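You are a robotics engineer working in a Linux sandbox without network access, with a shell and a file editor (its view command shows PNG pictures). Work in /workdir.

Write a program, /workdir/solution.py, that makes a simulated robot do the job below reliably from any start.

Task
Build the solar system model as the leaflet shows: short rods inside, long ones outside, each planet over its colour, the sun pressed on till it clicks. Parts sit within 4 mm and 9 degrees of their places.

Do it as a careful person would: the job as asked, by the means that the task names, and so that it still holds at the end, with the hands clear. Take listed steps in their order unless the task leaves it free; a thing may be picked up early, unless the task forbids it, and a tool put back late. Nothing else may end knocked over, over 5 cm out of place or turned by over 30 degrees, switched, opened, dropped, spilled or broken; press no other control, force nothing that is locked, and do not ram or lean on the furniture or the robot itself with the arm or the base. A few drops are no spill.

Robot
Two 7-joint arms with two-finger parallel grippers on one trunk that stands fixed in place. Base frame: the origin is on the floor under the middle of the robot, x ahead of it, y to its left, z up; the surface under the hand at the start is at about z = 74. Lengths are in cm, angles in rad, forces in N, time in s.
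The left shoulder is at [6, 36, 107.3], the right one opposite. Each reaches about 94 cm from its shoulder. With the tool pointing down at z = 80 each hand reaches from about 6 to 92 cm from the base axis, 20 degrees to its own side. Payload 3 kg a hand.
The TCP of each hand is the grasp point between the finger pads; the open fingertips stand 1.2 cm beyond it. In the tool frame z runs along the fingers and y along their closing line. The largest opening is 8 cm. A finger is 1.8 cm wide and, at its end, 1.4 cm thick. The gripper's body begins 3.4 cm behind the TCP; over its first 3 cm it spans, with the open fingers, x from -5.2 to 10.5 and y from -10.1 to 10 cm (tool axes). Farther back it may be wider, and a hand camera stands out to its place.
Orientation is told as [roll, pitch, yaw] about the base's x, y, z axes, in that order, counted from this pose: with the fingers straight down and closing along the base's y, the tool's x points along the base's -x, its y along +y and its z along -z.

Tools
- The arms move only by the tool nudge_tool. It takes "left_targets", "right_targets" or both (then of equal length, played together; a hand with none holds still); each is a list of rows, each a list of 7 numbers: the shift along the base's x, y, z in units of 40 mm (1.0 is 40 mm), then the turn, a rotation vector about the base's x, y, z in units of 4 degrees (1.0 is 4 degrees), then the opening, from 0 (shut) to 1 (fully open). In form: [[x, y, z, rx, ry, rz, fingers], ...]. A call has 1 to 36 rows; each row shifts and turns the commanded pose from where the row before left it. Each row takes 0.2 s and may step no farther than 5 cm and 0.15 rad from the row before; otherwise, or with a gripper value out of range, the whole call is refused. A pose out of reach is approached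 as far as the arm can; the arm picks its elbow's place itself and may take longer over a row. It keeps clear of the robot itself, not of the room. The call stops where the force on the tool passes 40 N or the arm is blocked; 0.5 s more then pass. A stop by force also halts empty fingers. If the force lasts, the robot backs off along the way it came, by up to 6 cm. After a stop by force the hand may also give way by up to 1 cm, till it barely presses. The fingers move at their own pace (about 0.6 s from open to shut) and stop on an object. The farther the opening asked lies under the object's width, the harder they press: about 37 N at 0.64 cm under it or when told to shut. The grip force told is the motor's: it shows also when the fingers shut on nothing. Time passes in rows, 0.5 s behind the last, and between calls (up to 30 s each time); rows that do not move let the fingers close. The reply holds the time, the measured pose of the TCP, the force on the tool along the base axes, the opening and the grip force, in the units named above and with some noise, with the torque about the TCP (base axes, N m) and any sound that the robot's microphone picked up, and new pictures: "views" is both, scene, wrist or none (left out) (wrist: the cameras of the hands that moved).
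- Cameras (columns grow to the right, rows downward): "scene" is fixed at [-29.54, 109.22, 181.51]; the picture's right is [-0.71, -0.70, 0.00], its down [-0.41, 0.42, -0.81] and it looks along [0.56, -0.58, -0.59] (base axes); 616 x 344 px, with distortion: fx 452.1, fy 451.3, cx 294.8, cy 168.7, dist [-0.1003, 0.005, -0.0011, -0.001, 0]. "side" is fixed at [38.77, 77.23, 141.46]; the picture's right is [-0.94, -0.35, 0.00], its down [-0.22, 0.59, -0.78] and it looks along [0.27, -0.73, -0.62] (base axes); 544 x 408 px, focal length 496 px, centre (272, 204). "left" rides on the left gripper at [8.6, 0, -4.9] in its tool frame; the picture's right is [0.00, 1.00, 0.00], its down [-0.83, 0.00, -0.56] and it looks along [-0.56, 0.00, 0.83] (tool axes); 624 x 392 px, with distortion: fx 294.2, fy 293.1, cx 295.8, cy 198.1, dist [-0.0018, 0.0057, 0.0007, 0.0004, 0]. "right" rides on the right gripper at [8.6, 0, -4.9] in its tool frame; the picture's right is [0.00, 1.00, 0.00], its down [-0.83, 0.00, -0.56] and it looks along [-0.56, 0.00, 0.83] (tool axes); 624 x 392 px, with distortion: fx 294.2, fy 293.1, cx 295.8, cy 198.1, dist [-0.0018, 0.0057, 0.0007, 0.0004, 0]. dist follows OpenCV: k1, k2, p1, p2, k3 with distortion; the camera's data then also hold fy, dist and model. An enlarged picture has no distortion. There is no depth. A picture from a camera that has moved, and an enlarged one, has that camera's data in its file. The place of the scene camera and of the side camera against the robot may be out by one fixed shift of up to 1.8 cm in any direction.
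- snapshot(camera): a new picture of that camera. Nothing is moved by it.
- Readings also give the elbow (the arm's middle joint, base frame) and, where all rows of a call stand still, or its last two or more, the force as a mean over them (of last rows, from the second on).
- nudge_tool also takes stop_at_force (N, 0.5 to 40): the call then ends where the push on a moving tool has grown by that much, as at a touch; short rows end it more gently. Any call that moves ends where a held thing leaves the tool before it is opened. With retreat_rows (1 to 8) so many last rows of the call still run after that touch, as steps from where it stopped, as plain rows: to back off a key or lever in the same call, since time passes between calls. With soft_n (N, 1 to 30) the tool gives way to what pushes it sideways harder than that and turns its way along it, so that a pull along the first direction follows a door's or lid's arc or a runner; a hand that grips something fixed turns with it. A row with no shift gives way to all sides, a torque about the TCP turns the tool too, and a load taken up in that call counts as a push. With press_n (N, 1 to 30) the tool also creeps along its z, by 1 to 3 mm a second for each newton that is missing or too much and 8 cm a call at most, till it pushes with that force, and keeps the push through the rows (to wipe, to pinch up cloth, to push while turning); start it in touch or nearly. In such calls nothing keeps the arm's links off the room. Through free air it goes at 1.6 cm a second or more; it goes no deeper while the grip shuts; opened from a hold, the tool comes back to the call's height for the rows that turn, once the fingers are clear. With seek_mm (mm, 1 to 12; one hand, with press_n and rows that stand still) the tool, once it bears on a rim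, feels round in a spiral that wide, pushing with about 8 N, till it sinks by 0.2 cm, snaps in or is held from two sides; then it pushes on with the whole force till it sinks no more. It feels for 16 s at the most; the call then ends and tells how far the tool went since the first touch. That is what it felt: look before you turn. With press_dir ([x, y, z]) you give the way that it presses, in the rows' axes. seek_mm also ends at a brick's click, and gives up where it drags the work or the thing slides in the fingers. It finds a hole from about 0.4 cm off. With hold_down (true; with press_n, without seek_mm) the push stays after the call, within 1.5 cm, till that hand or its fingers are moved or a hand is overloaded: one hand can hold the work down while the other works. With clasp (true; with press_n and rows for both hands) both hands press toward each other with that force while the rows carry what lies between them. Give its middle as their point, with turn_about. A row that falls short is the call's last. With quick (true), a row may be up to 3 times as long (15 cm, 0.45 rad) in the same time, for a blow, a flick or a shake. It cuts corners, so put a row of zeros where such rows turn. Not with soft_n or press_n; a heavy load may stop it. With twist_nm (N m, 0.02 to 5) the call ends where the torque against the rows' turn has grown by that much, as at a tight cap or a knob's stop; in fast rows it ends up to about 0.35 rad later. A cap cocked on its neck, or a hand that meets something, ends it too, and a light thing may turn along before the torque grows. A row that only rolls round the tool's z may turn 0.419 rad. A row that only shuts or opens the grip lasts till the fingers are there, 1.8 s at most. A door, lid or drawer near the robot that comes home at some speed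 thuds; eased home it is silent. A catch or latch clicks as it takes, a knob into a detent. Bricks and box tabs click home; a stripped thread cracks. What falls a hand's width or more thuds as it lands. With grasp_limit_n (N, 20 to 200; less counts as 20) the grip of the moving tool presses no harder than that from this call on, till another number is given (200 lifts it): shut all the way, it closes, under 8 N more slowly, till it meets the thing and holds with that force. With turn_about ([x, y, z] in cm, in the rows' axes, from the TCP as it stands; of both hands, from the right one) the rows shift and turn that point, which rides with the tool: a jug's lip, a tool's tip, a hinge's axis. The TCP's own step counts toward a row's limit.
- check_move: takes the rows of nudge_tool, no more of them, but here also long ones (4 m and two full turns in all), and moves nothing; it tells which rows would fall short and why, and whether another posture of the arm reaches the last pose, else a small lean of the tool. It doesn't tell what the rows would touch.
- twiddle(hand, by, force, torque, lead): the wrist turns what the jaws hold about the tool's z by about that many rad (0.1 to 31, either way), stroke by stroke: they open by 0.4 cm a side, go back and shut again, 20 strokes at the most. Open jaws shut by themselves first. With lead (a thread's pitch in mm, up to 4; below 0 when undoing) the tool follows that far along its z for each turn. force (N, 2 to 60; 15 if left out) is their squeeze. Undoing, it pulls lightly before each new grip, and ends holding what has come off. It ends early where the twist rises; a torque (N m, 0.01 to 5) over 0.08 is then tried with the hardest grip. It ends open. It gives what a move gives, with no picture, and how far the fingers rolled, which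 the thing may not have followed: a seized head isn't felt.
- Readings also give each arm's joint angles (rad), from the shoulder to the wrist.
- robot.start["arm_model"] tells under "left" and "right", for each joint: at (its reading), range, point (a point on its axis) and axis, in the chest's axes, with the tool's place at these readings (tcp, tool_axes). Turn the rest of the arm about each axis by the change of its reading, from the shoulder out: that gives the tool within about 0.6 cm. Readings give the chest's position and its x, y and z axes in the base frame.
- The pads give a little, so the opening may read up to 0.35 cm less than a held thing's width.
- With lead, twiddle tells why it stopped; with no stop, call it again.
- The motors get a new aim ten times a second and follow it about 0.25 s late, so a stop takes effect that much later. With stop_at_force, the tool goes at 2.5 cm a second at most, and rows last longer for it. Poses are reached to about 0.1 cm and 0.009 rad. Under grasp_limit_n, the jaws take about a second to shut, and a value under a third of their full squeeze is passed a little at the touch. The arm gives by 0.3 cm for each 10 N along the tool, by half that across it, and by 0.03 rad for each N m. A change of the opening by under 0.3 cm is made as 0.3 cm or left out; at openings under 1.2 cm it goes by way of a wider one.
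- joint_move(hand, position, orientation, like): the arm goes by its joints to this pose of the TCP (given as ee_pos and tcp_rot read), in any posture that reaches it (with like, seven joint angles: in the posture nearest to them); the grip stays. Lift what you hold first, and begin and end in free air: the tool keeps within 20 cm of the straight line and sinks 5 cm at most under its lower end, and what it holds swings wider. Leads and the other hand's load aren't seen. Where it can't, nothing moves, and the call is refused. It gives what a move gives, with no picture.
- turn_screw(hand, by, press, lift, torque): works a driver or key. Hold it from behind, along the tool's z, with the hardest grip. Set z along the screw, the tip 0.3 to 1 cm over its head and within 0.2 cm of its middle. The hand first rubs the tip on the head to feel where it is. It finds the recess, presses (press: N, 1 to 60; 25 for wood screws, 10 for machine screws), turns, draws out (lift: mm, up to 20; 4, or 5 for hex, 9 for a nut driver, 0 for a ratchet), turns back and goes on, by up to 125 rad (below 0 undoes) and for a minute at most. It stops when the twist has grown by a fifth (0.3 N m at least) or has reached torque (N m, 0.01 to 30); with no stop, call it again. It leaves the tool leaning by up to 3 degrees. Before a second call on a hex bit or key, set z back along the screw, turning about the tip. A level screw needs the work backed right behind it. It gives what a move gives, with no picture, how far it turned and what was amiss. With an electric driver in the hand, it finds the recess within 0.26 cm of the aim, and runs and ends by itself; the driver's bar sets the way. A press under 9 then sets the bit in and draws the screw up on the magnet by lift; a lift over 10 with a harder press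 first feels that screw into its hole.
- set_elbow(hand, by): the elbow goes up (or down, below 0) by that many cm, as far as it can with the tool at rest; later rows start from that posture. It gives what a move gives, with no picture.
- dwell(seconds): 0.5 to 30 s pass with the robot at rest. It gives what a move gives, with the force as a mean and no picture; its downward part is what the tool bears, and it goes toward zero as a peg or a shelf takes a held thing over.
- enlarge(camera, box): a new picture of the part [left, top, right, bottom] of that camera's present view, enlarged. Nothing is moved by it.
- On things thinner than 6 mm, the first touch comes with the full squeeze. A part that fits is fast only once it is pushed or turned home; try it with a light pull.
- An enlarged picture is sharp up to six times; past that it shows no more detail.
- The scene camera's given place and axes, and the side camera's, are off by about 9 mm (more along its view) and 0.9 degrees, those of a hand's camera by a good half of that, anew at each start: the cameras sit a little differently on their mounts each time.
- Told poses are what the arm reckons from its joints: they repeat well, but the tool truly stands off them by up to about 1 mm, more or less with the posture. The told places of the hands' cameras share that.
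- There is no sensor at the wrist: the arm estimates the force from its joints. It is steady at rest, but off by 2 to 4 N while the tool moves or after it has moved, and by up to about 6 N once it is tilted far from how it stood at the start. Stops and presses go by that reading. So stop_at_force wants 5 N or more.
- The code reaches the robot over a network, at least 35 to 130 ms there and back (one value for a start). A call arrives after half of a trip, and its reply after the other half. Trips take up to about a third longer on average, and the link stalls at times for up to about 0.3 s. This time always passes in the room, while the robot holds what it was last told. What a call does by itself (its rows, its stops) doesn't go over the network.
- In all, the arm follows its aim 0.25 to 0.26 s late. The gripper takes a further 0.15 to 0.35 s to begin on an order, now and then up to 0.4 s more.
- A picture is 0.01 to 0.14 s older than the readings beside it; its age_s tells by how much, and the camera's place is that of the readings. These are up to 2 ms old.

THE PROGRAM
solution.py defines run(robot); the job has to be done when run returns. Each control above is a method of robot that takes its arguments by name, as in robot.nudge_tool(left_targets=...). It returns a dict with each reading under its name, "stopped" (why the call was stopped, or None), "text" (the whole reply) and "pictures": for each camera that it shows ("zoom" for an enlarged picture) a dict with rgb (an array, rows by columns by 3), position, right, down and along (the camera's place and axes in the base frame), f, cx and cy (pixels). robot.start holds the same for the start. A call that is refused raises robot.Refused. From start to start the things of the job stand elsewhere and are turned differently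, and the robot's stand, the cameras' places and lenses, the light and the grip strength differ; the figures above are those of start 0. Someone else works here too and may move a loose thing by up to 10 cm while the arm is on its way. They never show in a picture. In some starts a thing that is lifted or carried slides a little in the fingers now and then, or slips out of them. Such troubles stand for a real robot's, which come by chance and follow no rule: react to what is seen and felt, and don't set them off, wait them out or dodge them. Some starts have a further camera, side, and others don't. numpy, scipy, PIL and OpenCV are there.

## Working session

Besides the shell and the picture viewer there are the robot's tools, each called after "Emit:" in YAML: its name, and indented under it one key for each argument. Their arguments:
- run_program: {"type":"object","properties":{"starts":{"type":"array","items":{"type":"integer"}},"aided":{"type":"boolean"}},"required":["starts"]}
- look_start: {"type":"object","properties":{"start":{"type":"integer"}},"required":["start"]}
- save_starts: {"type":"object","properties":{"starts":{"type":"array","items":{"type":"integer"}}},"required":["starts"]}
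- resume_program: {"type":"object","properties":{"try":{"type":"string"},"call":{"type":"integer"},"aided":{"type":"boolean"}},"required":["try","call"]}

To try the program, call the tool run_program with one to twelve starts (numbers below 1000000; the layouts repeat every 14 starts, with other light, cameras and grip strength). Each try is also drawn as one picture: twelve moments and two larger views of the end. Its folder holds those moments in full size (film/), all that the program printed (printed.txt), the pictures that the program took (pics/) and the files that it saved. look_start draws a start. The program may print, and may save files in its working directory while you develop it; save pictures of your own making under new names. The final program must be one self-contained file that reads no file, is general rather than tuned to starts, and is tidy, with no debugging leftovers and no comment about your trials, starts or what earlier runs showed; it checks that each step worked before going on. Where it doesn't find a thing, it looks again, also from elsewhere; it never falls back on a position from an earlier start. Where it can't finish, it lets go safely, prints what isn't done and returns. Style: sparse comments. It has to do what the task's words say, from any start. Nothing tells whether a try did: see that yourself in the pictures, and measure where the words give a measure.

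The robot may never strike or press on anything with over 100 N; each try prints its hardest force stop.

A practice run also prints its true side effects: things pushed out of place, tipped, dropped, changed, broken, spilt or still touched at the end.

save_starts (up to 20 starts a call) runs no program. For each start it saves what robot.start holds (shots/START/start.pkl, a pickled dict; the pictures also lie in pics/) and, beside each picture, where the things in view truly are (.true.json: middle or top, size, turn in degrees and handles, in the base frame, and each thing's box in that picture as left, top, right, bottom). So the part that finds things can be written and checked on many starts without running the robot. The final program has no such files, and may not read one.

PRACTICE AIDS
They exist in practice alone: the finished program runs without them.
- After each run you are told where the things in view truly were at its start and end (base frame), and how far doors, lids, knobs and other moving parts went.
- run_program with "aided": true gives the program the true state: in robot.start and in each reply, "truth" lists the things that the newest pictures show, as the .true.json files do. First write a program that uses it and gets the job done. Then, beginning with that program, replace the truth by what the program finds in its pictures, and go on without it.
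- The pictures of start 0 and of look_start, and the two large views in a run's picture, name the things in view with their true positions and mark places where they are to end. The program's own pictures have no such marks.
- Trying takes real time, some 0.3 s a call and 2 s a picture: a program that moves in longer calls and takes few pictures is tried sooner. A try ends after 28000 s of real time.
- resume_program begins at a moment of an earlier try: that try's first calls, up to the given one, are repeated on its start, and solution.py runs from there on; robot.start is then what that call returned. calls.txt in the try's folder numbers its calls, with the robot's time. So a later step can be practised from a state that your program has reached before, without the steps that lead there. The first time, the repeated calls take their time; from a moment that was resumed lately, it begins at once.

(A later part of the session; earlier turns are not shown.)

```bash
cd /workdir; cat src/a_head.py src/b_arm.py; ls runs/040_start201 | head -20
```

```text
"""Builds the solar system model in the leaflet's order: sun, short rods, inner planets, long rods, outer planets."""
from collections import Counter
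from contextlib import suppress
from dataclasses import dataclass, field, replace

import cv2
import numpy as np
from scipy.optimize import least_squares
from scipy.spatial import KDTree
from scipy.spatial.transform import Rotation

UP = np.array([0.0, 0.0, 1.0])

TABLE_Z = 74.0

# The kit, in cm. Heights on the base count from its printed plate.
BASE_R, BASE_H, MAT_H = 15.0, 1.8, 0.6
ORBITS = np.array([5.2, 6.4, 7.6, 8.8, 10.1, 11.3, 12.5, 13.7])
SOCKET_TURNS = np.radians(180 + 137.5 * np.arange(8))
SOCKET_H, SOCKET_R, SPOT_R = 1.5, 0.78, 1.27
POST_H, POST_R, PIN_H = 5.5, 0.9, 2.0
ROD_R, SHORT, LONG = 0.4, 5.5, 9.0
# How far a rod can lean in its socket, in rad.
ROD_PLAY = 0.052
HOLDER_H, HOLDER_R, RIM_R = 2.0, 1.1, 0.55
PEG_H, PEG_R = 0.6, 0.42
RING_R, RING_DROP = 2.9, 0.55

# The middle of the grooves in the finger pads, in the tool frame.
POCKET = np.array([0.0, 0.0, 0.33])
# How much wider than a part the fingers open to take it and to let it go.
GAPE, LOOSE = 0.9, 0.6
# How far off a thing is out of a hand's way.
HAND_ROOM = 14.0


class Trouble(Exception):
    """A step did not work."""


def unit(v):
    v = np.asarray(v, float)
    return v / np.maximum(np.linalg.norm(v, axis=-1, keepdims=True), 1e-9)


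def dist(a, b=0.0):
    return np.linalg.norm(np.asarray(a, float) - b, axis=-1)


def angle(a, b):
    return np.degrees(np.arccos(np.clip((unit(a) * unit(b)).sum(-1), -1, 1)))


def turn(vec):
    return Rotation.from_rotvec(vec).as_matrix()


def turn_of(matrix):
    return Rotation.from_matrix(matrix).as_rotvec()


def about(axis, a):
    """Rotation matrices about the x, y or z axis (0, 1, 2) for an array of angles."""
    a = np.asarray(a, float)
    i, j = (axis + 1) % 3, (axis + 2) % 3
    m = np.zeros(a.shape + (3, 3))
    m[..., axis, axis] = 1
    m[..., i, i] = m[..., j, j] = np.cos(a)
    m[..., j, i] = np.sin(a)
    m[..., i, j] = -np.sin(a)
    return m


def swing(a, b):
    """The shortest turn from direction a to direction b, as a rotation vector."""
    axis = np.cross(a, b)
    if dist(axis) < 1e-6:
        axis = across(a)[0]
    return unit(axis) * np.radians(angle(a, b))


def across(v):
    """Two unit vectors square to v and to each other."""
    v = unit(v)
    a = unit(np.cross(v, np.where(np.abs(v[..., 2:]) < 0.9, UP, [1.0, 0, 0])))
    return a, np.cross(v, a)


def attitude(heading, lean):
    """Tool axes with the camera on the side of heading and the fingers leaning that way (degrees)."""
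    return about(2, np.radians(heading)) @ about(1, -np.radians(lean)) @ np.diag([1.0, -1, -1])


def ring(n):
    a = np.arange(n) * 2 * np.pi / n
    return np.stack([np.cos(a), np.sin(a), 0 * a], -1)


def globe(n):
    """Evenly spread directions."""
    z, a = np.linspace(1, -1, n), np.arange(n) * np.pi * (3 - np.sqrt(5))
    return np.c_[np.sqrt(1 - z * z) * np.cos(a), np.sqrt(1 - z * z) * np.sin(a), z]


def around(axes, n):
    """For each axis, n directions square to it."""
    a, b = (v[..., None, :] for v in across(axes))
    return ring(n)[:, :1] * a + ring(n)[:, 1:2] * b


def span_of(half, step):
    return np.arange(-int(half / step + 1e-6), int(half / step + 1e-6) + 1) * step


def grid(*axes):
    return np.stack(np.meshgrid(*axes, indexing="ij"), -1).reshape(-1, len(axes))


def chain(a, b, radius):
    """Balls (x, y, z, r) that fill a bar from a to b."""
    points = np.linspace(a, b, int(dist(a, b) / (1.2 * radius)) + 2)
    return np.c_[points, np.full(len(points), radius)]


# ---------------------------------------------------------------- the gripper's shape

def gripper_boxes(width):
    """Middles, half sizes and axes of boxes that hold the gripper, in the tool frame."""
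    w = width / 2
    boxes = [((0, 0, -4.7), (2.2, 10.3, 1.4), 0), ((0, 0, -8.5), (3.1, 10.3, 2.5), 0),
             ((-4.05, 0, -6.1), (1.15, 1.6, 1.8), 0), ((8.75, 0, -6.5), (1.3, 1.4, 1.3), -34),
             ((5.2, 0, -8.45), (2.7, 0.6, 0.6), -22), ((0, 0, -17), (4.5, 4.5, 6), 0)]
    for s in (1, -1):
        boxes += [((0, s * (w + 0.7), 0.1), (0.9, 0.7, 1.1), 0), ((0, s * (w + 1.4), -1.6), (1.0, 0.7, 0.6), 0),
                  ((0, s * (w + 1.5), -2.8), (1.05, 1.2, 0.6), 0)]
    middles, halves, tilts = (np.array(column, float) for column in zip(*boxes))
    return middles, halves, about(1, np.radians(tilts))


def gripper_points(width, per_edge=2):
    middles, halves, axes = gripper_boxes(width)
    lattice = grid(*[np.linspace(-1, 1, per_edge)] * 3)
    return (middles[:, None] + np.einsum("bij,bkj->bki", axes, halves[:, None] * lattice)).reshape(-1, 3)


def gripper_gap(points, width):
    """Distance of points (tool frame) from the gripper."""
    gap = np.full(points.shape[:-1], np.inf)
    for middle, half, axes in zip(*gripper_boxes(width)):
        gap = np.minimum(gap, dist(np.maximum(np.abs((points - middle) @ axes) - half, 0)))
    return gap


# ---------------------------------------------------------------- one arm

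class Arm:
    UPPER, FORE, ELBOW, WRIST, TOOL = 31.6, 38.4, 8.25, 8.8, 20.7

    def __init__(self, robot, side):
        self.robot, self.side = robot, side
        self.sign = -1 if side == "left" else 1
        start = robot.start
        model = start["arm_model"][side]
        self.shoulder = np.array(start["chest position"]) + np.array(model["point"][0]) @ np.array(start["chest axes"])
        self.low, self.high = np.array(model["range"]).T
        self.held = self.hold = self.grip = self.skin = None
        self.heard_click = False
        self.read(start)
        self.aim = (self.pos, self.rot)
        self.opening = 8.0
        self.home = (np.array([62.0, -60.0 * self.sign, 97.0]), attitude(-25 * self.sign, 25))
        self.lens = start["pictures"][side]
        pos, rot = told_pose(self.lens)
        self.mount = (self.rot.T @ (pos - self.pos), self.rot.T @ rot)
        self.fix, self.mat, self.offset = np.zeros(6), None, np.zeros(3)

    def read(self, reply):
        side = self.side
        self.pos = np.array(reply[side + "_ee_pos"], float)
        self.rot = Rotation.from_euler("xyz", reply[side + "_tcp_rot"]).as_matrix() @ np.diag([-1.0, 1, -1])
        self.elbow = np.array(reply[side + "_elbow"], float)
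        self.joints = np.array(reply[side + "_joint angles"], float)
        self.force = np.array(reply[side + "_wrist_force"], float)
        self.width = reply[side + "_gripper_width"]
        if self.held:
            self.held.pos, self.held.axis = self.pos + self.rot @ self.hold[0], self.rot @ self.hold[1]

    def keep(self, pos, axis):
        """Notes how the held part sits in the fingers."""
        self.held.pos, self.held.axis, self.hold = pos, axis, ((pos - self.pos) @ self.rot, axis @ self.rot)

    def bear(self, part, pos, grip):
        """The fingers have shut on the part and drawn it to their middle."""
        self.held, self.grip, self.heard_click = part, grip, False
        self.keep(pos - self.rot[:, 1] * ((pos + grip * part.axis - self.pos) @ self.rot[:, 1]), part.axis)
        self.skin = part.skin and (part.skin[0] @ self.rot, part.skin[1])

    def posture(self, pos, rot):
        """For each pose: the strain of the easiest posture (inf if there is none), its joint angles and its wrist."""
        pos, rot = np.reshape(pos, (-1, 3)), np.reshape(rot, (-1, 3, 3))
        q7 = np.linspace(self.low[6] + 0.08, self.high[6] - 0.08, 80)
        frame = rot[:, None] @ about(2, -self.sign * q7)
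        span = pos[:, None] - frame @ np.array([-self.WRIST, 0, self.TOOL]) - self.shoulder
        a, b, length = np.hypot(self.ELBOW, self.UPPER), np.hypot(self.ELBOW, self.FORE), dist(span)
        straight = np.arctan2(self.ELBOW, self.UPPER) + np.arctan2(self.ELBOW, self.FORE)
        q4 = straight + np.arccos(np.clip((length ** 2 - a * a - b * b) / (2 * a * b), -1, 1))
        vx = self.ELBOW * (np.cos(q4) - 1) - self.UPPER * np.sin(q4)
        vz = self.ELBOW * np.sin(q4) + self.UPPER * np.cos(q4) + self.FORE
        local = np.einsum("nmij,nmi->nmj", frame, span)
        sine = -local[..., 1] / vx
        q5 = np.arcsin(np.clip(sine, -1, 1))
        q5 = np.stack([q5, np.copysign(np.pi, q5) - q5])
        q6 = (np.arctan2(vx * np.cos(q5), vz) - np.arctan2(local[..., 0], local[..., 2]) + 2) % (2 * np.pi) - 2
        upper = frame @ about(1, -q6) @ about(2, -q5) @ about(1, -q4)
        line = unit(span)
        swivel = angle(np.cross(upper[..., 2], line), np.cross(UP, line))
        slack = a + b - length
        margin = np.minimum(np.minimum(q6 - self.low[5], self.high[5] - q6), self.high[3] - q4)
        strain = ((swivel / 40) ** 2 + (q5 / 1.8) ** 2 + 0.5 / np.maximum(slack, 0.01) + 0.06 / np.maximum(margin, 0.01)
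                  + 0.06 / np.minimum(q7 - self.low[6], self.high[6] - q7))
        # An upright upper arm lets the shoulder wind up, a straight wrist the forearm.
        strain = strain + (np.maximum(0.25 - (upper[..., 2] * unit(span * [1, 1, 0])).sum(-1), 0) / 0.15) ** 2
        strain = strain + (np.maximum(0.38 - q6, 0) / 0.15) ** 2
        strain = np.where((np.abs(sine) < 1) & (slack > 0.35) & (margin > 0.08) & (swivel < 60) & (np.abs(q5) < 2.6),
                          strain, np.inf)
        n = np.arange(len(pos))
        branch, k = np.divmod(strain.transpose(1, 0, 2).reshape(len(pos), -1).argmin(1), len(q7))
        top = upper[branch, n, k]
        joints = np.c_[np.arctan2(top[:, 1, 2], top[:, 0, 2]), np.arccos(top[:, 2, 2]), np.arctan2(top[:, 2, 1], -top[:, 2, 0]),
                       q4[n, k], q5[branch, n, k], q6[branch, n, k], q7[k]]
        return strain[branch, n, k], joints * [self.sign, 1, self.sign, 1, self.sign, 1, 1], self.shoulder + span[n, k]

    def strain(self, pos, rot):
        return self.posture(pos, rot)[0]

    def path(self, poses, step=2.6, begin=None):
        """Eased straight legs through the poses; each winds the wrist the way that its last joint allows."""
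        (p0, r0), q0 = (self.aim, self.joints[6]) if begin is None else (begin, self.posture(*begin)[1][0, 6])
        legs = []
        for p1, r1 in poses:
            tip = swing(r0[:, 2], r1[:, 2])
            twist = turn_of((turn(tip) @ r0).T @ r1)[2]
            if dist(tip) + abs(twist) > 0.05:
                strain, joints, _ = self.posture(p1, r1)
                if np.isfinite(strain[0]):
                    q1 = joints[0, 6]
                    twist += 2 * np.pi * np.round((self.sign * (q1 - q0) - twist) / (2 * np.pi))
                    q0 = q1
            least = max(dist(p1, p0) / step, np.hypot(dist(tip), twist) / 0.125, 1)
            n = int(np.ceil(least)) + (2 if least > 1.5 else 0)
            pace = np.minimum(np.minimum(np.arange(n) + 1, n - np.arange(n)) / 2.0, 1)
            s = np.cumsum(pace)[:, None] / pace.sum()
            legs.append((p0 + s * (p1 - p0), turn(s * tip) @ r0 @ about(2, s[:, 0] * twist)))
            p0, r0 = np.asarray(p1, float), r1
        return legs

    def rows(self, positions, rotations):
        shifts = np.diff(np.r_[[self.aim[0]], positions], axis=0) / 4
        before = np.r_[[self.aim[1]], rotations[:-1]]
        turns = np.degrees(turn_of(rotations @ before.transpose(0, 2, 1))) / 4
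        return np.c_[shifts, turns, np.full(len(shifts), self.opening / 8)].tolist()

    def can_follow(self, legs):
        positions, rotations = (np.concatenate(part) for part in zip(*legs))
        ends = np.cumsum([len(leg[0]) for leg in legs]) - 1
        keep = np.union1d(ends, np.linspace(0, ends[-1], 36 - len(ends)).astype(int))
        try:
            reply = self.robot.check_move(**{self.side + "_targets": self.rows(positions[keep], rotations[keep])})
        except self.robot.Refused:
            return False
        return "every row is in reach" in reply["text"]

    def call(self, rows, **options):
        reply = self.robot.nudge_tool(**{self.side + "_targets": rows}, **options)
        self.read(reply)
        self.heard_click |= any(line.startswith("heard") and ("snap" in line or "click" in line) for line in reply["text"].split("\n"))
        return reply

    def follow(self, legs, free=True, **options):
        """Runs the legs and comes to rest. Gives the last reply."""
        positions, rotations = (np.concatenate(part) for part in zip(*legs))
        positions, rotations = np.r_[positions, [positions[-1]] * 2], np.r_[rotations, [rotations[-1]] * 2]
        ends = list(np.cumsum([len(leg[0]) for leg in legs])[:-1]) + [len(positions)]
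        done = 0
        while done < len(positions):
            end = max([e for e in ends if done < e <= done + 36], default=done + min(36, (len(positions) - done) // 2))
            reply = self.call(self.rows(positions[done:end], rotations[done:end]), **options)
            self.aim, done = (positions[end - 1], rotations[end - 1]), end
            if reply["stopped"]:
                self.aim = (self.pos, self.rot)
                return reply
        if free:
            # The arm stops a little off its aim, at random; a lasting offset means that the aim is elsewhere.
            shift, tip = self.pos - self.aim[0], turn_of(self.rot @ self.aim[1].T)
            self.aim = (self.aim[0] + shift * (1 if dist(shift) > 0.25 else 0.3),
                        turn(tip * (1 if dist(tip) > 0.025 else 0.3)) @ self.aim[1])
        return reply

    def move(self, pos, rot=None, step=2.6, **options):
        return self.follow(self.path([(np.asarray(pos, float), self.aim[1] if rot is None else rot)], step), **options)

    def shift(self, by, **options):
        return self.move(self.aim[0] + by, **options)

    def unwind(self):
        """Goes home by its joints, into the easiest posture there."""
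        pos, rot = self.home
        turned = Rotation.from_matrix(rot @ np.diag([-1.0, 1, -1])).as_euler("xyz")
        self.read(self.robot.joint_move(hand=self.side, position=pos.tolist(), orientation=turned.tolist(),
                                        like=self.posture(pos, rot)[1][0].tolist()))
        self.aim = self.home

    def fingers(self, opening):
        self.opening = float(np.clip(opening, 0, 8))
        return self.call([[0] * 6 + [self.opening / 8]] * 2)

    def look(self, at=None, radius=None):
        """A picture of the hand's camera; with a place given, enlarged to a ball of that radius around it."""
        box = None
        if at is not None:
            wide = Shot(self, self.lens, True)
            rows, cols = self.lens["rgb"].shape[:2]
            half = np.clip(1.1 * wide.fx * radius / max(wide.local(at)[2], 1), rows / 10, rows / 2)
            half = np.array([half * cols / rows, half])
            middle = np.clip(wide.project(at), half, np.array([cols, rows]) - half)
            box = np.r_[np.ceil(middle - half), np.floor(middle + half)].astype(int).tolist()
        if box is None:
            return Shot(self, self.robot.snapshot(camera=self.side)["pictures"][self.side])
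        return Shot(self, self.robot.enlarge(camera=self.side, box=box)["pictures"]["zoom"])

    def chart(self, at=None, radius=None):
        """The same, in the frame of the table's map, which each arm reckons a little off."""
        shot = self.look(None if at is None else at + self.offset, radius)
        shot.pos, shot.tool = shot.pos - self.offset, (self.pos - self.offset, self.rot)
        return shot
calls.txt
film
film.png
log.txt
pics
printed.txt
shots.pkl
solution.py
state121.pkl
state130.pkl
state136.pkl
state154.pkl
state160.pkl
state166.pkl
state199.pkl
state420.pkl
state431.pkl
state437.pkl
state443.pkl
state449.pkl
```

```bash
cd /workdir && sed -n 1,400p src/j_build.py
```

```text
# ---------------------------------------------------------------- the job

class Builder:
    def __init__(self, robot):
        self.robot = robot
        self.arms = [Arm(robot, "left"), Arm(robot, "right")]
        self.table, self.steps, self.done, self.given_up = None, [], [], []
        self.shunned, self.searches, self.rightings, self.clicked = [], Counter(), Counter(), False

    # ---- moving about

    def gap_along(self, arm, poses):
        """The least room that the hand and its load have on the way through the poses, and their lowest point."""
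        positions, rotations = (np.concatenate(part) for part in zip(*arm.path(poses[1:], 0.8, poses[0])))
        balls = self.table.balls(arm.held)
        gap, low = clearance(self.table, positions, rotations, max(arm.width, arm.opening), balls).min(), positions[:, 2].min() - 1.5
        if arm.held:
            own = arm.held.balls(*arm.hold)
            points = positions[:, None] + own[:, :3] @ rotations.transpose(0, 2, 1)
            room = np.minimum((dist(points[:, :, None], balls[:, :3]) - balls[:, 3]).min(-1), points[..., 2] - self.table.ground(points))
            gap, low = min(gap, (room - own[:, 3]).min()), min(low, (points[..., 2] - own[:, 3]).min())
        return gap, low

    def routes(self, arm, pos, rot):
        """Up as far as needed, across and down: straight, or by way of an easy place, or drawing in on the way up."""
        (p0, r0), lowest = arm.aim, max(arm.aim[0][2], pos[2])
        inward = unit(((p0 + pos) / 2 - arm.shoulder) * [1, 1, 0])
        easy = arm.shoulder + 62 * inward
        plumb = [(easy, turn(swing(r[:, 2], -UP)) @ r) for r in (r0, rot)]
        ways = [[], [(easy, attitude(np.degrees(np.arctan2(inward[1], inward[0])), 15))], [(easy, r0), (easy, rot)]]
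        # A long twist is safest with the fingers straight down, where the wrist is well bent.
        ways.insert(0 if not arm.held and abs(arm.posture(pos, rot)[1][0, 6] - arm.joints[6]) > 1.9 else 2, plumb)
        floor = self.table.level + 6.5 * (dist(p0[:2], pos[:2]) > 3)
        for first in (p0, p0 - 4 * unit((p0 - arm.shoulder) * [1, 1, 0])):
            for between in ways:
                for height in np.arange(lowest, max(lowest, 104) + 0.1, 1.0):
                    level = [(np.r_[p[:2], height], r) for p, r in [(first, r0)] + between + [(pos, rot)]]
                    gap, low = self.gap_along(arm, level)
                    if gap > 1.0 and low > floor:
                        if first is p0 or self.gap_along(arm, [arm.aim, level[0]])[0] > 0.3:
                            yield level[int(dist(level[0][0], p0) < 0.05):] + [(pos, rot)] * int(height > pos[2] + 0.05)
                        break

    def make_room(self, arm):
        for other in self.arms:
            if other is not arm and dist(other.pos, other.home[0]) > 1:
                self.travel(other, *other.home, False)

    def climb(self, arm):
        """Goes up into free air, with the wrist straightened if it is at its limits. Tells whether that worked."""
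        high = np.r_[arm.pos[:2], self.table.level + 28]
        self.check(arm, arm.move(high, arm.rot))
        straight = turn(swing(arm.rot[:, 2], high - arm.elbow)) @ arm.rot
        if arm.pos[2] < high[2] - 4 and self.gap_along(arm, [arm.aim, (high, straight)])[0] > 0.3:
            self.check(arm, arm.move(high, straight))
        return arm.pos[2] > high[2] - 4

    def travel(self, arm, pos, rot, alone=True, again=True):
        if alone:
            self.make_room(arm)
        for poses in self.routes(arm, pos, rot):
            legs = arm.path(poses, 2.6 if arm.held else 4.0)
            if arm.can_follow(legs):
                return self.check(arm, arm.follow(legs), pos)
        if again and self.climb(arm):
            arm.unwind()
            return self.travel(arm, pos, rot, alone, False)
        self.shunned.append((arm.side, pos, rot))
        raise Trouble(f"the {arm.side} hand has no way to {np.round(pos)}")

    def check(self, arm, reply, pos=None):
        if arm.held and (arm.width < arm.held.width - 0.8 or arm.width < 0.3):
            part, arm.held = arm.held, None
            part.lose()
            raise Trouble(f"{part.name} slipped from the fingers")
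        if reply["stopped"] or pos is not None and dist(arm.pos, pos) > 0.6:
            raise Trouble(f"the {arm.side} hand fell short")

    def settle(self, arm, pos, rot):
        """Goes to the pose and takes up what is left of the way."""
        self.check(arm, arm.move(pos, rot, 1.2, stop_at_force=15), pos)
        for _ in range(2):
            if dist(arm.pos[:2], pos[:2]) > 0.05:
                self.check(arm, arm.shift((pos - arm.pos) * [0.8, 0.8, 0], free=False, stop_at_force=15))

    def sink(self, arm, z):
        """Straight down and slowly, till z or a touch."""
        stopped = arm.shift((z - arm.pos[2]) * UP, step=0.22, stop_at_force=12, free=False)["stopped"]
        self.check(arm, {"stopped": None})
        return stopped

    def rise(self, arm, by):
        self.check(arm, arm.move(arm.pos + by * UP, arm.rot, 1.2))

    # ---- mapping the table

    def sweep(self, arm, further):
        arm.opening, shots = 8.0, []
        for x, y, heading in ((64, 48, -10), (73, 36, 0), (63, 22, 10), (72, 10, 15), (64, 0, 25)):
            arm.move([x + further, -arm.sign * y, 95], attitude(arm.sign * heading, 34), 4.0)
            shots.append(arm.look())
        return shots

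    def look_at(self, target, way):
        """Brings a hand's camera to face the target from that way off it, or else from nearer by. Gives that arm."""
        for back in (0, 7, 14):
            for arm in sorted(self.arms, key=lambda arm: dist(arm.shoulder, target)):
                eye = target + way - back * unit((target - arm.shoulder) * [1, 1, 0])
                off = angle(ATTITUDES @ arm.mount[1][:, 2], target - eye)
                rots = ATTITUDES[off < 7]
                places = eye - rots @ arm.mount[0]
                cost = arm.strain(places, rots) + (angle(rots[:, :, 0], arm.rot[:, 0]) / 120) ** 2 + (off[off < 7] / 7) ** 2
                cost[clearance(self.table, places, rots, 8.0, self.table.balls()) < 2] = np.inf
                if cost.min(initial=99) < 12 and not arm.held:
                    arm.opening = 8.0
                    with suppress(Trouble):
                        self.travel(arm, places[cost.argmin()], rots[cost.argmin()])
                        return arm
        raise Trouble(f"no camera gets to see {np.round(target)}")

    def survey(self):
        """Finds the base, sets the cameras right and maps the table."""
        for arm in self.arms:
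            if arm.pos[2] < 100:
                arm.shift((100 - arm.pos[2]) * UP)
            arm.unwind()
        shots, bases = [], []
        for arm in self.arms:
            own, found = [], []
            for further in (0.0, 5.0, -5.0):
                own += self.sweep(arm, further)
                arm.fix = np.median([mount_from_pads(shot) for shot in own[-3:]], 0)
                found = [(shot, *find_base(shot.correct(arm.fix), TABLE_Z + MAT_H + BASE_H)) for shot in own]
                found = sorted((f for f in found if f[2] > 0.4), key=lambda f: dist(f[0].pos[:2], f[1][:2]))[:3]
                if found:
                    break
            arm.move(*arm.home, 4.0)
            if not found:
                raise Trouble("the base is not in sight")
            arm.fix, seen = calibrate([f[0] for f in found], [f[1] for f in found])
            arm.mat = mat_tint(found[0][0], seen[0])
            for shot in own:
                shot.correct(arm.fix).mat = arm.mat
            shots.append(own)
            bases.append(seen.mean(0))
        base = np.r_[np.mean(bases, 0)[:3], bases[0][3] + np.sin(bases[1][3] - bases[0][3]) / 2]
        for arm, own, seen in zip(self.arms, shots, bases):
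            arm.offset = (seen - base)[:3]
            for shot in own:
                shot.pos = shot.pos - arm.offset
        shots = shots[0] + shots[1]
        self.table = table = Table(base, shots)
        self.find_balls(shots)
        self.find_holders(shots)
        find_pegs(table, shots, table.unclaimed(0.3), 10)
        for part in table.parts:
            if part.pos is None:
                self.search(part)
            elif not part.is_rod and table.ground(part.pos) > table.level:
                # A ball may stand on a peg that does not show.
                table.add_peg(part.pos)

    def find_balls(self, shots):
        table = self.table
        found = [(score, pos, part) for part in table.parts[:9] for score, pos in
                 peaks(table, shots, part.drop + 0.05, lambda s, c: ball_score(s, part, c),
                       table.unclaimed(0.6 * part.radius), 3, part.radius + 1)]
        for score, pos, part in sorted(found, key=lambda f: -f[0]):
            taken = any(dist(pos, p.pos) < 0.8 * (p.radius + part.radius) for p in table.parts if p.pos is not None)
            if score > 0.33 and part.pos is None and not taken:
                part.pos, part.axis = pos, UP

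    def find_holders(self, shots):
        table = self.table
        allowed = table.unclaimed(0.7) & (table.ground(table.cells) < table.base[2])
        feet = [foot for score, foot in peaks(table, shots, 0, holder_score, allowed, 11) if score > 0.2]
        for foot in sorted(feet[:8], key=lambda foot: foot[1]) + feet[8:]:
            holder = Spot("holder", foot + HOLDER_H * UP)
            if len(table.holders) < 8 and self.read_spot(holder, (10, 0, 20)):
                table.holders.append(holder)

    def read_spot(self, spot, way):
        """Looks at a holder or socket at a slant and notes the rod in it. Gives the picture if the spot is there."""
        foot = spot.top - (HOLDER_H if spot.kind == "holder" else SOCKET_H) * UP
        with suppress(Trouble):
            arm = self.look_at(foot + 5 * UP, way)
            shot = arm.chart(foot + 5.3 * UP, 3.8)
            if spot.kind == "holder":
                foot, score = measure_holder(shot, foot)
                if score < 0.3:
                    return None
                spot.top = foot + HOLDER_H * UP
            length = standing_rod(shot, foot)
            rods = [p for p in self.table.parts if p.is_rod and p.pos is None and 2 * p.drop == length]
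            for rod in rods[:1]:
                rod.pos, rod.axis, rod.spot, rod.inspected = spot.seat(rod), UP, spot, True
            return shot
        return None

    def find_base_again(self):
        table = self.table
        for aside in ((0, 0, 0), (-4, 8, 0), (-4, -8, 0)):
            arm = self.look_at(table.base[:3] + aside, 34 * UP)
            shot = arm.chart()
            base, share = fit_base(shot, table.base, table.load(), (7, 3.5, 2, 1.5))
            if share < 0.5:
                base, share = find_base(shot, table.base[2])
            if share > 0.4:
                table.move_base(base)
                return arm
        raise Trouble("the base is not in sight")

    def search(self, part):
        """Looks where the part was last seen, then around that place, then all over the table."""
        table, last = self.table, part.last
        spots = table.free_mouths(part, table.base if last is None else last) if part.is_rod else [table.goal_of(part)]
        places = [s for s in spots if s.kind == "holder" and not s.emptied or last is not None and dist(s.top[:2], last[:2]) < 2.5]
        rest = [s for s in spots if s not in places and part.is_rod]
        places += [] if last is None else [last + aside for aside in ((0, 0, 0), (-10, 8, 0), (4, -9, 0))]
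        sweep = ((0, -14), (0, 8), (25, -14), (25, 6), (48, -8), (-25, -14), (-25, 6), (-48, -8))
        for place in places + rest[:4] + [table.base[:3] + [dx, dy, 0] for dy, dx in sweep] + rest[4:]:
            with suppress(Trouble):
                for _, part.pos, part.axis in self.search_spot(part, place) if isinstance(place, Spot) else self.search_ground(part, place):
                    with suppress(Trouble):
                        self.inspect(part)
                        break
                    part.pos, part.last = None, last
            if part.pos is not None:
                break
        self.searches[part] += 1

    def search_spot(self, part, spot):
        """Notes the part if it sits in the spot. Gives its likely poses close to the spot."""
        if part.is_rod:
            shot = self.read_spot(spot, self.table.free_view(spot.top + 3 * UP, 1.0, 10))
            return poses_near(shot, part, spot) if shot and not self.table.part_at(spot) else []
        part.pos, part.axis, part.spot = spot.seat(part), UP, spot
        self.confirm(None, part)
        return []

    def search_ground(self, part, place):
        """The likeliest poses of the part around the place, seen from another side at each search."""
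        slant = ((0, 0, 0), (-10, 8, 0), (-4, -12, 0), (8, 6, 0))[self.searches[part] % 4]
        return loose_poses(self.table, self.look_at(np.r_[place[:2], self.table.level], 32 * UP + slant).chart(), part)[:3]

    # ---- measuring

    def measure(self, arm, part, slack=0.6):
        """Measures a resting part from near by. Gives the picture and the score."""
        shot = arm.chart(part.pos, max(part.drop, part.width / 2) + 1.2)
        if not part.is_rod:
            pos, score = measure_ball(shot, part, part.pos, 1.2, slack)
            if pos[2] < self.table.ground(pos) + part.drop - 0.4:
                pos = shot.on_level(shot.project(pos), self.table.ground(pos) + part.drop)
        elif part.tilt < 20:
            begin, ranges = part.spot.depth(part) + 0.6 if part.spot else 1.5, [span_of(0.7, 0.04)] * 2
            ranges += [] if part.inspected or part.spot else [span_of(0.2, 0.04)]
            basis = np.r_[np.eye(6)[:2], [[0, 0, 0, *unit(np.cross(UP, part.pos - shot.pos))]]]
            pos, part.axis, score = measure_rod(shot, part, part.pos + part.drop * part.axis, part.axis, begin, basis[:len(ranges)], ranges)
            if 0.35 < score < 0.65 and part.spot in self.table.holders:
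                # Seen end-on, a rod's top hardly shows against its holder.
                foot, fit = measure_holder(shot, part.foot)
                if fit > 0.4 and dist(foot[:2], pos[:2]) > 0.15:
                    pos = foot + part.drop * UP
        else:
            basis = moves_in_plane(part.axis, unit(np.cross(UP, part.axis)))
            pos, part.axis, score = measure_rod(shot, part, part.pos + part.drop * part.axis, part.axis, 0, basis,
                                                [span_of(0.7 + 0.5 * slack, 0.1), span_of(0.6 + 0.3 * slack, 0.06), span_of(0.07 + 0.07 * slack, 0.014)])
        if score < (0.35 if part.is_rod and (part.inspected or part.tilt > 20) else 0.45):
            part.lose()
            raise Trouble(f"{part.name} is not where it was")
        part.pos = pos
        if not part.is_rod:
            self.judge_axis(shot, part)
            part.skin = skin_of(shot, part, part.pos)
        return shot, score

    def judge_axis(self, shot, part):
        axis, way = axis_of(shot, part, part.pos, part.axis), unit(part.pos - shot.pos)
        nested = part.spot is not None and part.spot.nests(part)
        part.doubtful &= axis is None
        if axis is None:
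            axis = UP if not nested and (part.axis @ way > 0.7 or not part.inspected) else part.axis
        part.true_axis = angle(axis, UP) < 5 and not nested
        part.axis = UP if part.true_axis else axis
        height = part.spot.seat(part)[2] if part.spot else self.table.ground(part.pos) + (part.drop if part.true_axis else part.radius)
        if way[2] < -0.7 and abs(height - part.pos[2]) < 0.4:
            part.pos = part.pos + way * (height - part.pos[2]) / way[2]

    def inspect(self, part):
        """Looks straight down on a ball, for its hole; on a loose rod from two sides, for its height and slope."""
        part.inspected, table = False, self.table
        standing = part.is_rod and part.tilt < 20
        first, score = self.measure(self.look_at(part.pos, table.free_view(part.pos, 1.0, 11) if standing else 25 * UP), part, 2.1)
        if not standing:
            find_pegs(table, [first], dist(table.cells, part.pos[:2]) < part.width / 2 + 3, 2)
        if part.is_rod and not part.spot:
            ways = 19 * UP + np.outer([11, -11], unit(np.cross(part.axis, first.pos - part.pos) * [1, 1, 0]))
            way = ways[(ways[:, 0] + 30 * screened(part.pos + ways, part.pos, 2.0, table.balls(part))).argmin()]
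            pos, axis, second = rod_from_side(table, first, self.look_at(part.pos, way).chart(part.pos, part.drop + 2), part)
            if second < max(0.3, 1.0 - score):
                part.lose()
                raise Trouble(f"{part.name} does not show from the side")
            # A shadow can feign a slope, so a sloping rod is looked at again in the fingers.
            part.pos, part.axis, part.doubtful = pos, axis, 0.01 < abs(axis[2]) < 1
        part.inspected = True

    def measure_held(self, arm):
        """Measures where a ball sits in the fingers, and how it has rolled there."""
        part = arm.held
        shot = arm.look(part.pos, part.width / 2 + 0.9)
        axis = arm.rot @ arm.hold[1]
        way = unit(part.pos - shot.pos)
        pos, score = measure_ball(shot, part, part.pos, 1.0, 0, unit(way * [1, 1, 0]) + 0.2 * way, axis if part.tilt < 20 else None)
        if score < 0.3:
            raise Trouble(f"{part.name} does not show in the fingers")
        roll, fit = roll_of(shot, part, pos, arm.skin[0] @ arm.rot.T, arm.skin[1])
        if fit > 0.45 and angle(roll @ axis, axis) > 3:
            axis, arm.skin = roll @ axis, (arm.skin[0] @ (roll @ arm.rot).T @ arm.rot, arm.skin[1])
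        seen = axis_of(shot, part, pos, axis)
        if seen is not None and angle(seen, axis) > 5:
            axis = seen
        arm.keep(pos, axis)

    def show(self, arm, rot, radius):
        """Holds the part out over the table, in sight of the other hand. Gives that hand's picture."""
        other, table, part = next(a for a in self.arms if a is not arm), self.table, arm.held
        place = np.r_[table.base[0] - 9, 0.5 * table.base[1], table.level + 22]
        self.travel(arm, place - rot @ POCKET, rot)
        eye = attitude(-90 * other.sign, -48)
        other.opening = 8.0
        self.travel(other, place - eye @ ((32 if part.is_rod else 26) * other.mount[1][:, 2] + other.mount[0]), eye, False)
        shot = other.chart(part.pos - arm.offset, radius)
        shot.pos = shot.pos + arm.offset
        return shot

    def examine(self, arm):
        """Lets the other hand's camera see how a rod stands in the fingers, or where a ball's hole is."""
        part = arm.held
        if part.is_rod:
            shot = self.show(arm, attitude(0, 20), part.drop + 2)
            basis = moves_in_plane(part.axis, np.cross(arm.rot[:, 1], part.axis))
            pos, axis, score = measure_rod(shot, part, part.foot, -part.axis, 2.2, basis,
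                                           [span_of(1.8, 0.15), span_of(2.4, 0.08), span_of(0.4, 0.02)])
            if score > 0.4:
                arm.keep(pos, -axis)
            part.doubtful = False
            return
        with suppress(Trouble):
            self.measure_held(arm)
        for heading, lean in ((-90, -65), (-90, 0), (90, 40)):
            shot = self.show(arm, attitude(heading * arm.sign, lean), part.width / 2 + 1.5)
            pos, score = measure_ball(shot, part, part.pos, 1.2, 0.3)
            hole, contrast = hole_of(shot, part, pos)
            part.true_axis = score > 0.3 and contrast > 0.35
            if part.true_axis:
                arm.keep(part.pos, -hole if angle(-hole, part.axis) > 8 else part.axis)
                break
        # A hole that shows nowhere lies under a finger: the ball is set down and taken crosswise.
        part.doubtful = not part.true_axis

    def base_in_view(self, arm):
        """The base as this arm reckons it from where it stands, or None."""
        shift = np.r_[arm.offset, 0]
        base, share = fit_base(arm.look(), self.table.base + shift, self.table.load() + shift, (7, 3.5, 2, 1.5))
        return base if share > 0.4 else None

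    def sight(self, arm, spot):
        """The spot as this arm reckons it from where it stands."""
        guess = spot.top + arm.offset
        if spot.kind == "flat" or unit(guess - arm.pos - arm.rot @ arm.mount[0])[2] > -0.55 or (arm.rot @ arm.mount[1])[2, 2] > -0.55:
            return replace(spot, top=guess)
        if spot.kind == "holder":
            x, share = fit_edges([arm.look()], lambda x, s: holder_outline(x, 40), guess - HOLDER_H * UP, [0.15, 0.15, 0.03],
                                 (4, 2, 1.5), arm.held.balls())
            return replace(spot, top=x + HOLDER_H * UP if share > 0.3 else guess)
        base = self.base_in_view(arm)
        if base is not None:
            return replace(spot, top=with_base(spot.top, self.table.base, base))
        before = spot.top
        self.find_base_again()
        if dist(spot.top, before) > 0.3:
            raise Trouble("the base has moved")
        self.make_room(arm)
        return replace(spot, top=spot.top + arm.offset)

    def confirm(self, arm, part):
        """Checks that the part rests in its seat, from elsewhere if the view is not free."""
        table, spot = self.table, part.spot
        seat = part.pos = spot.seat(part)
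        target = seat + part.grip * UP
        eye = arm and Shot(arm, arm.lens, True)
        if (not arm or screened(eye.pos, target, part.radius + 0.2, table.balls(part))
                or angle(target - eye.pos, eye.rot[:, 2]) > 28 or part.is_rod and not 15 < angle(eye.pos - target, UP) < 55):
            arm = self.look_at(target, table.free_view(target, part.radius + 0.4, 8, part))
        shot, _ = self.measure(arm, part, 0.9)
        off = part.pos - seat
        if dist(off[:2]) > (0.5 if part.is_rod else 0.8) or not -0.7 < off[2] < 0.45:
```

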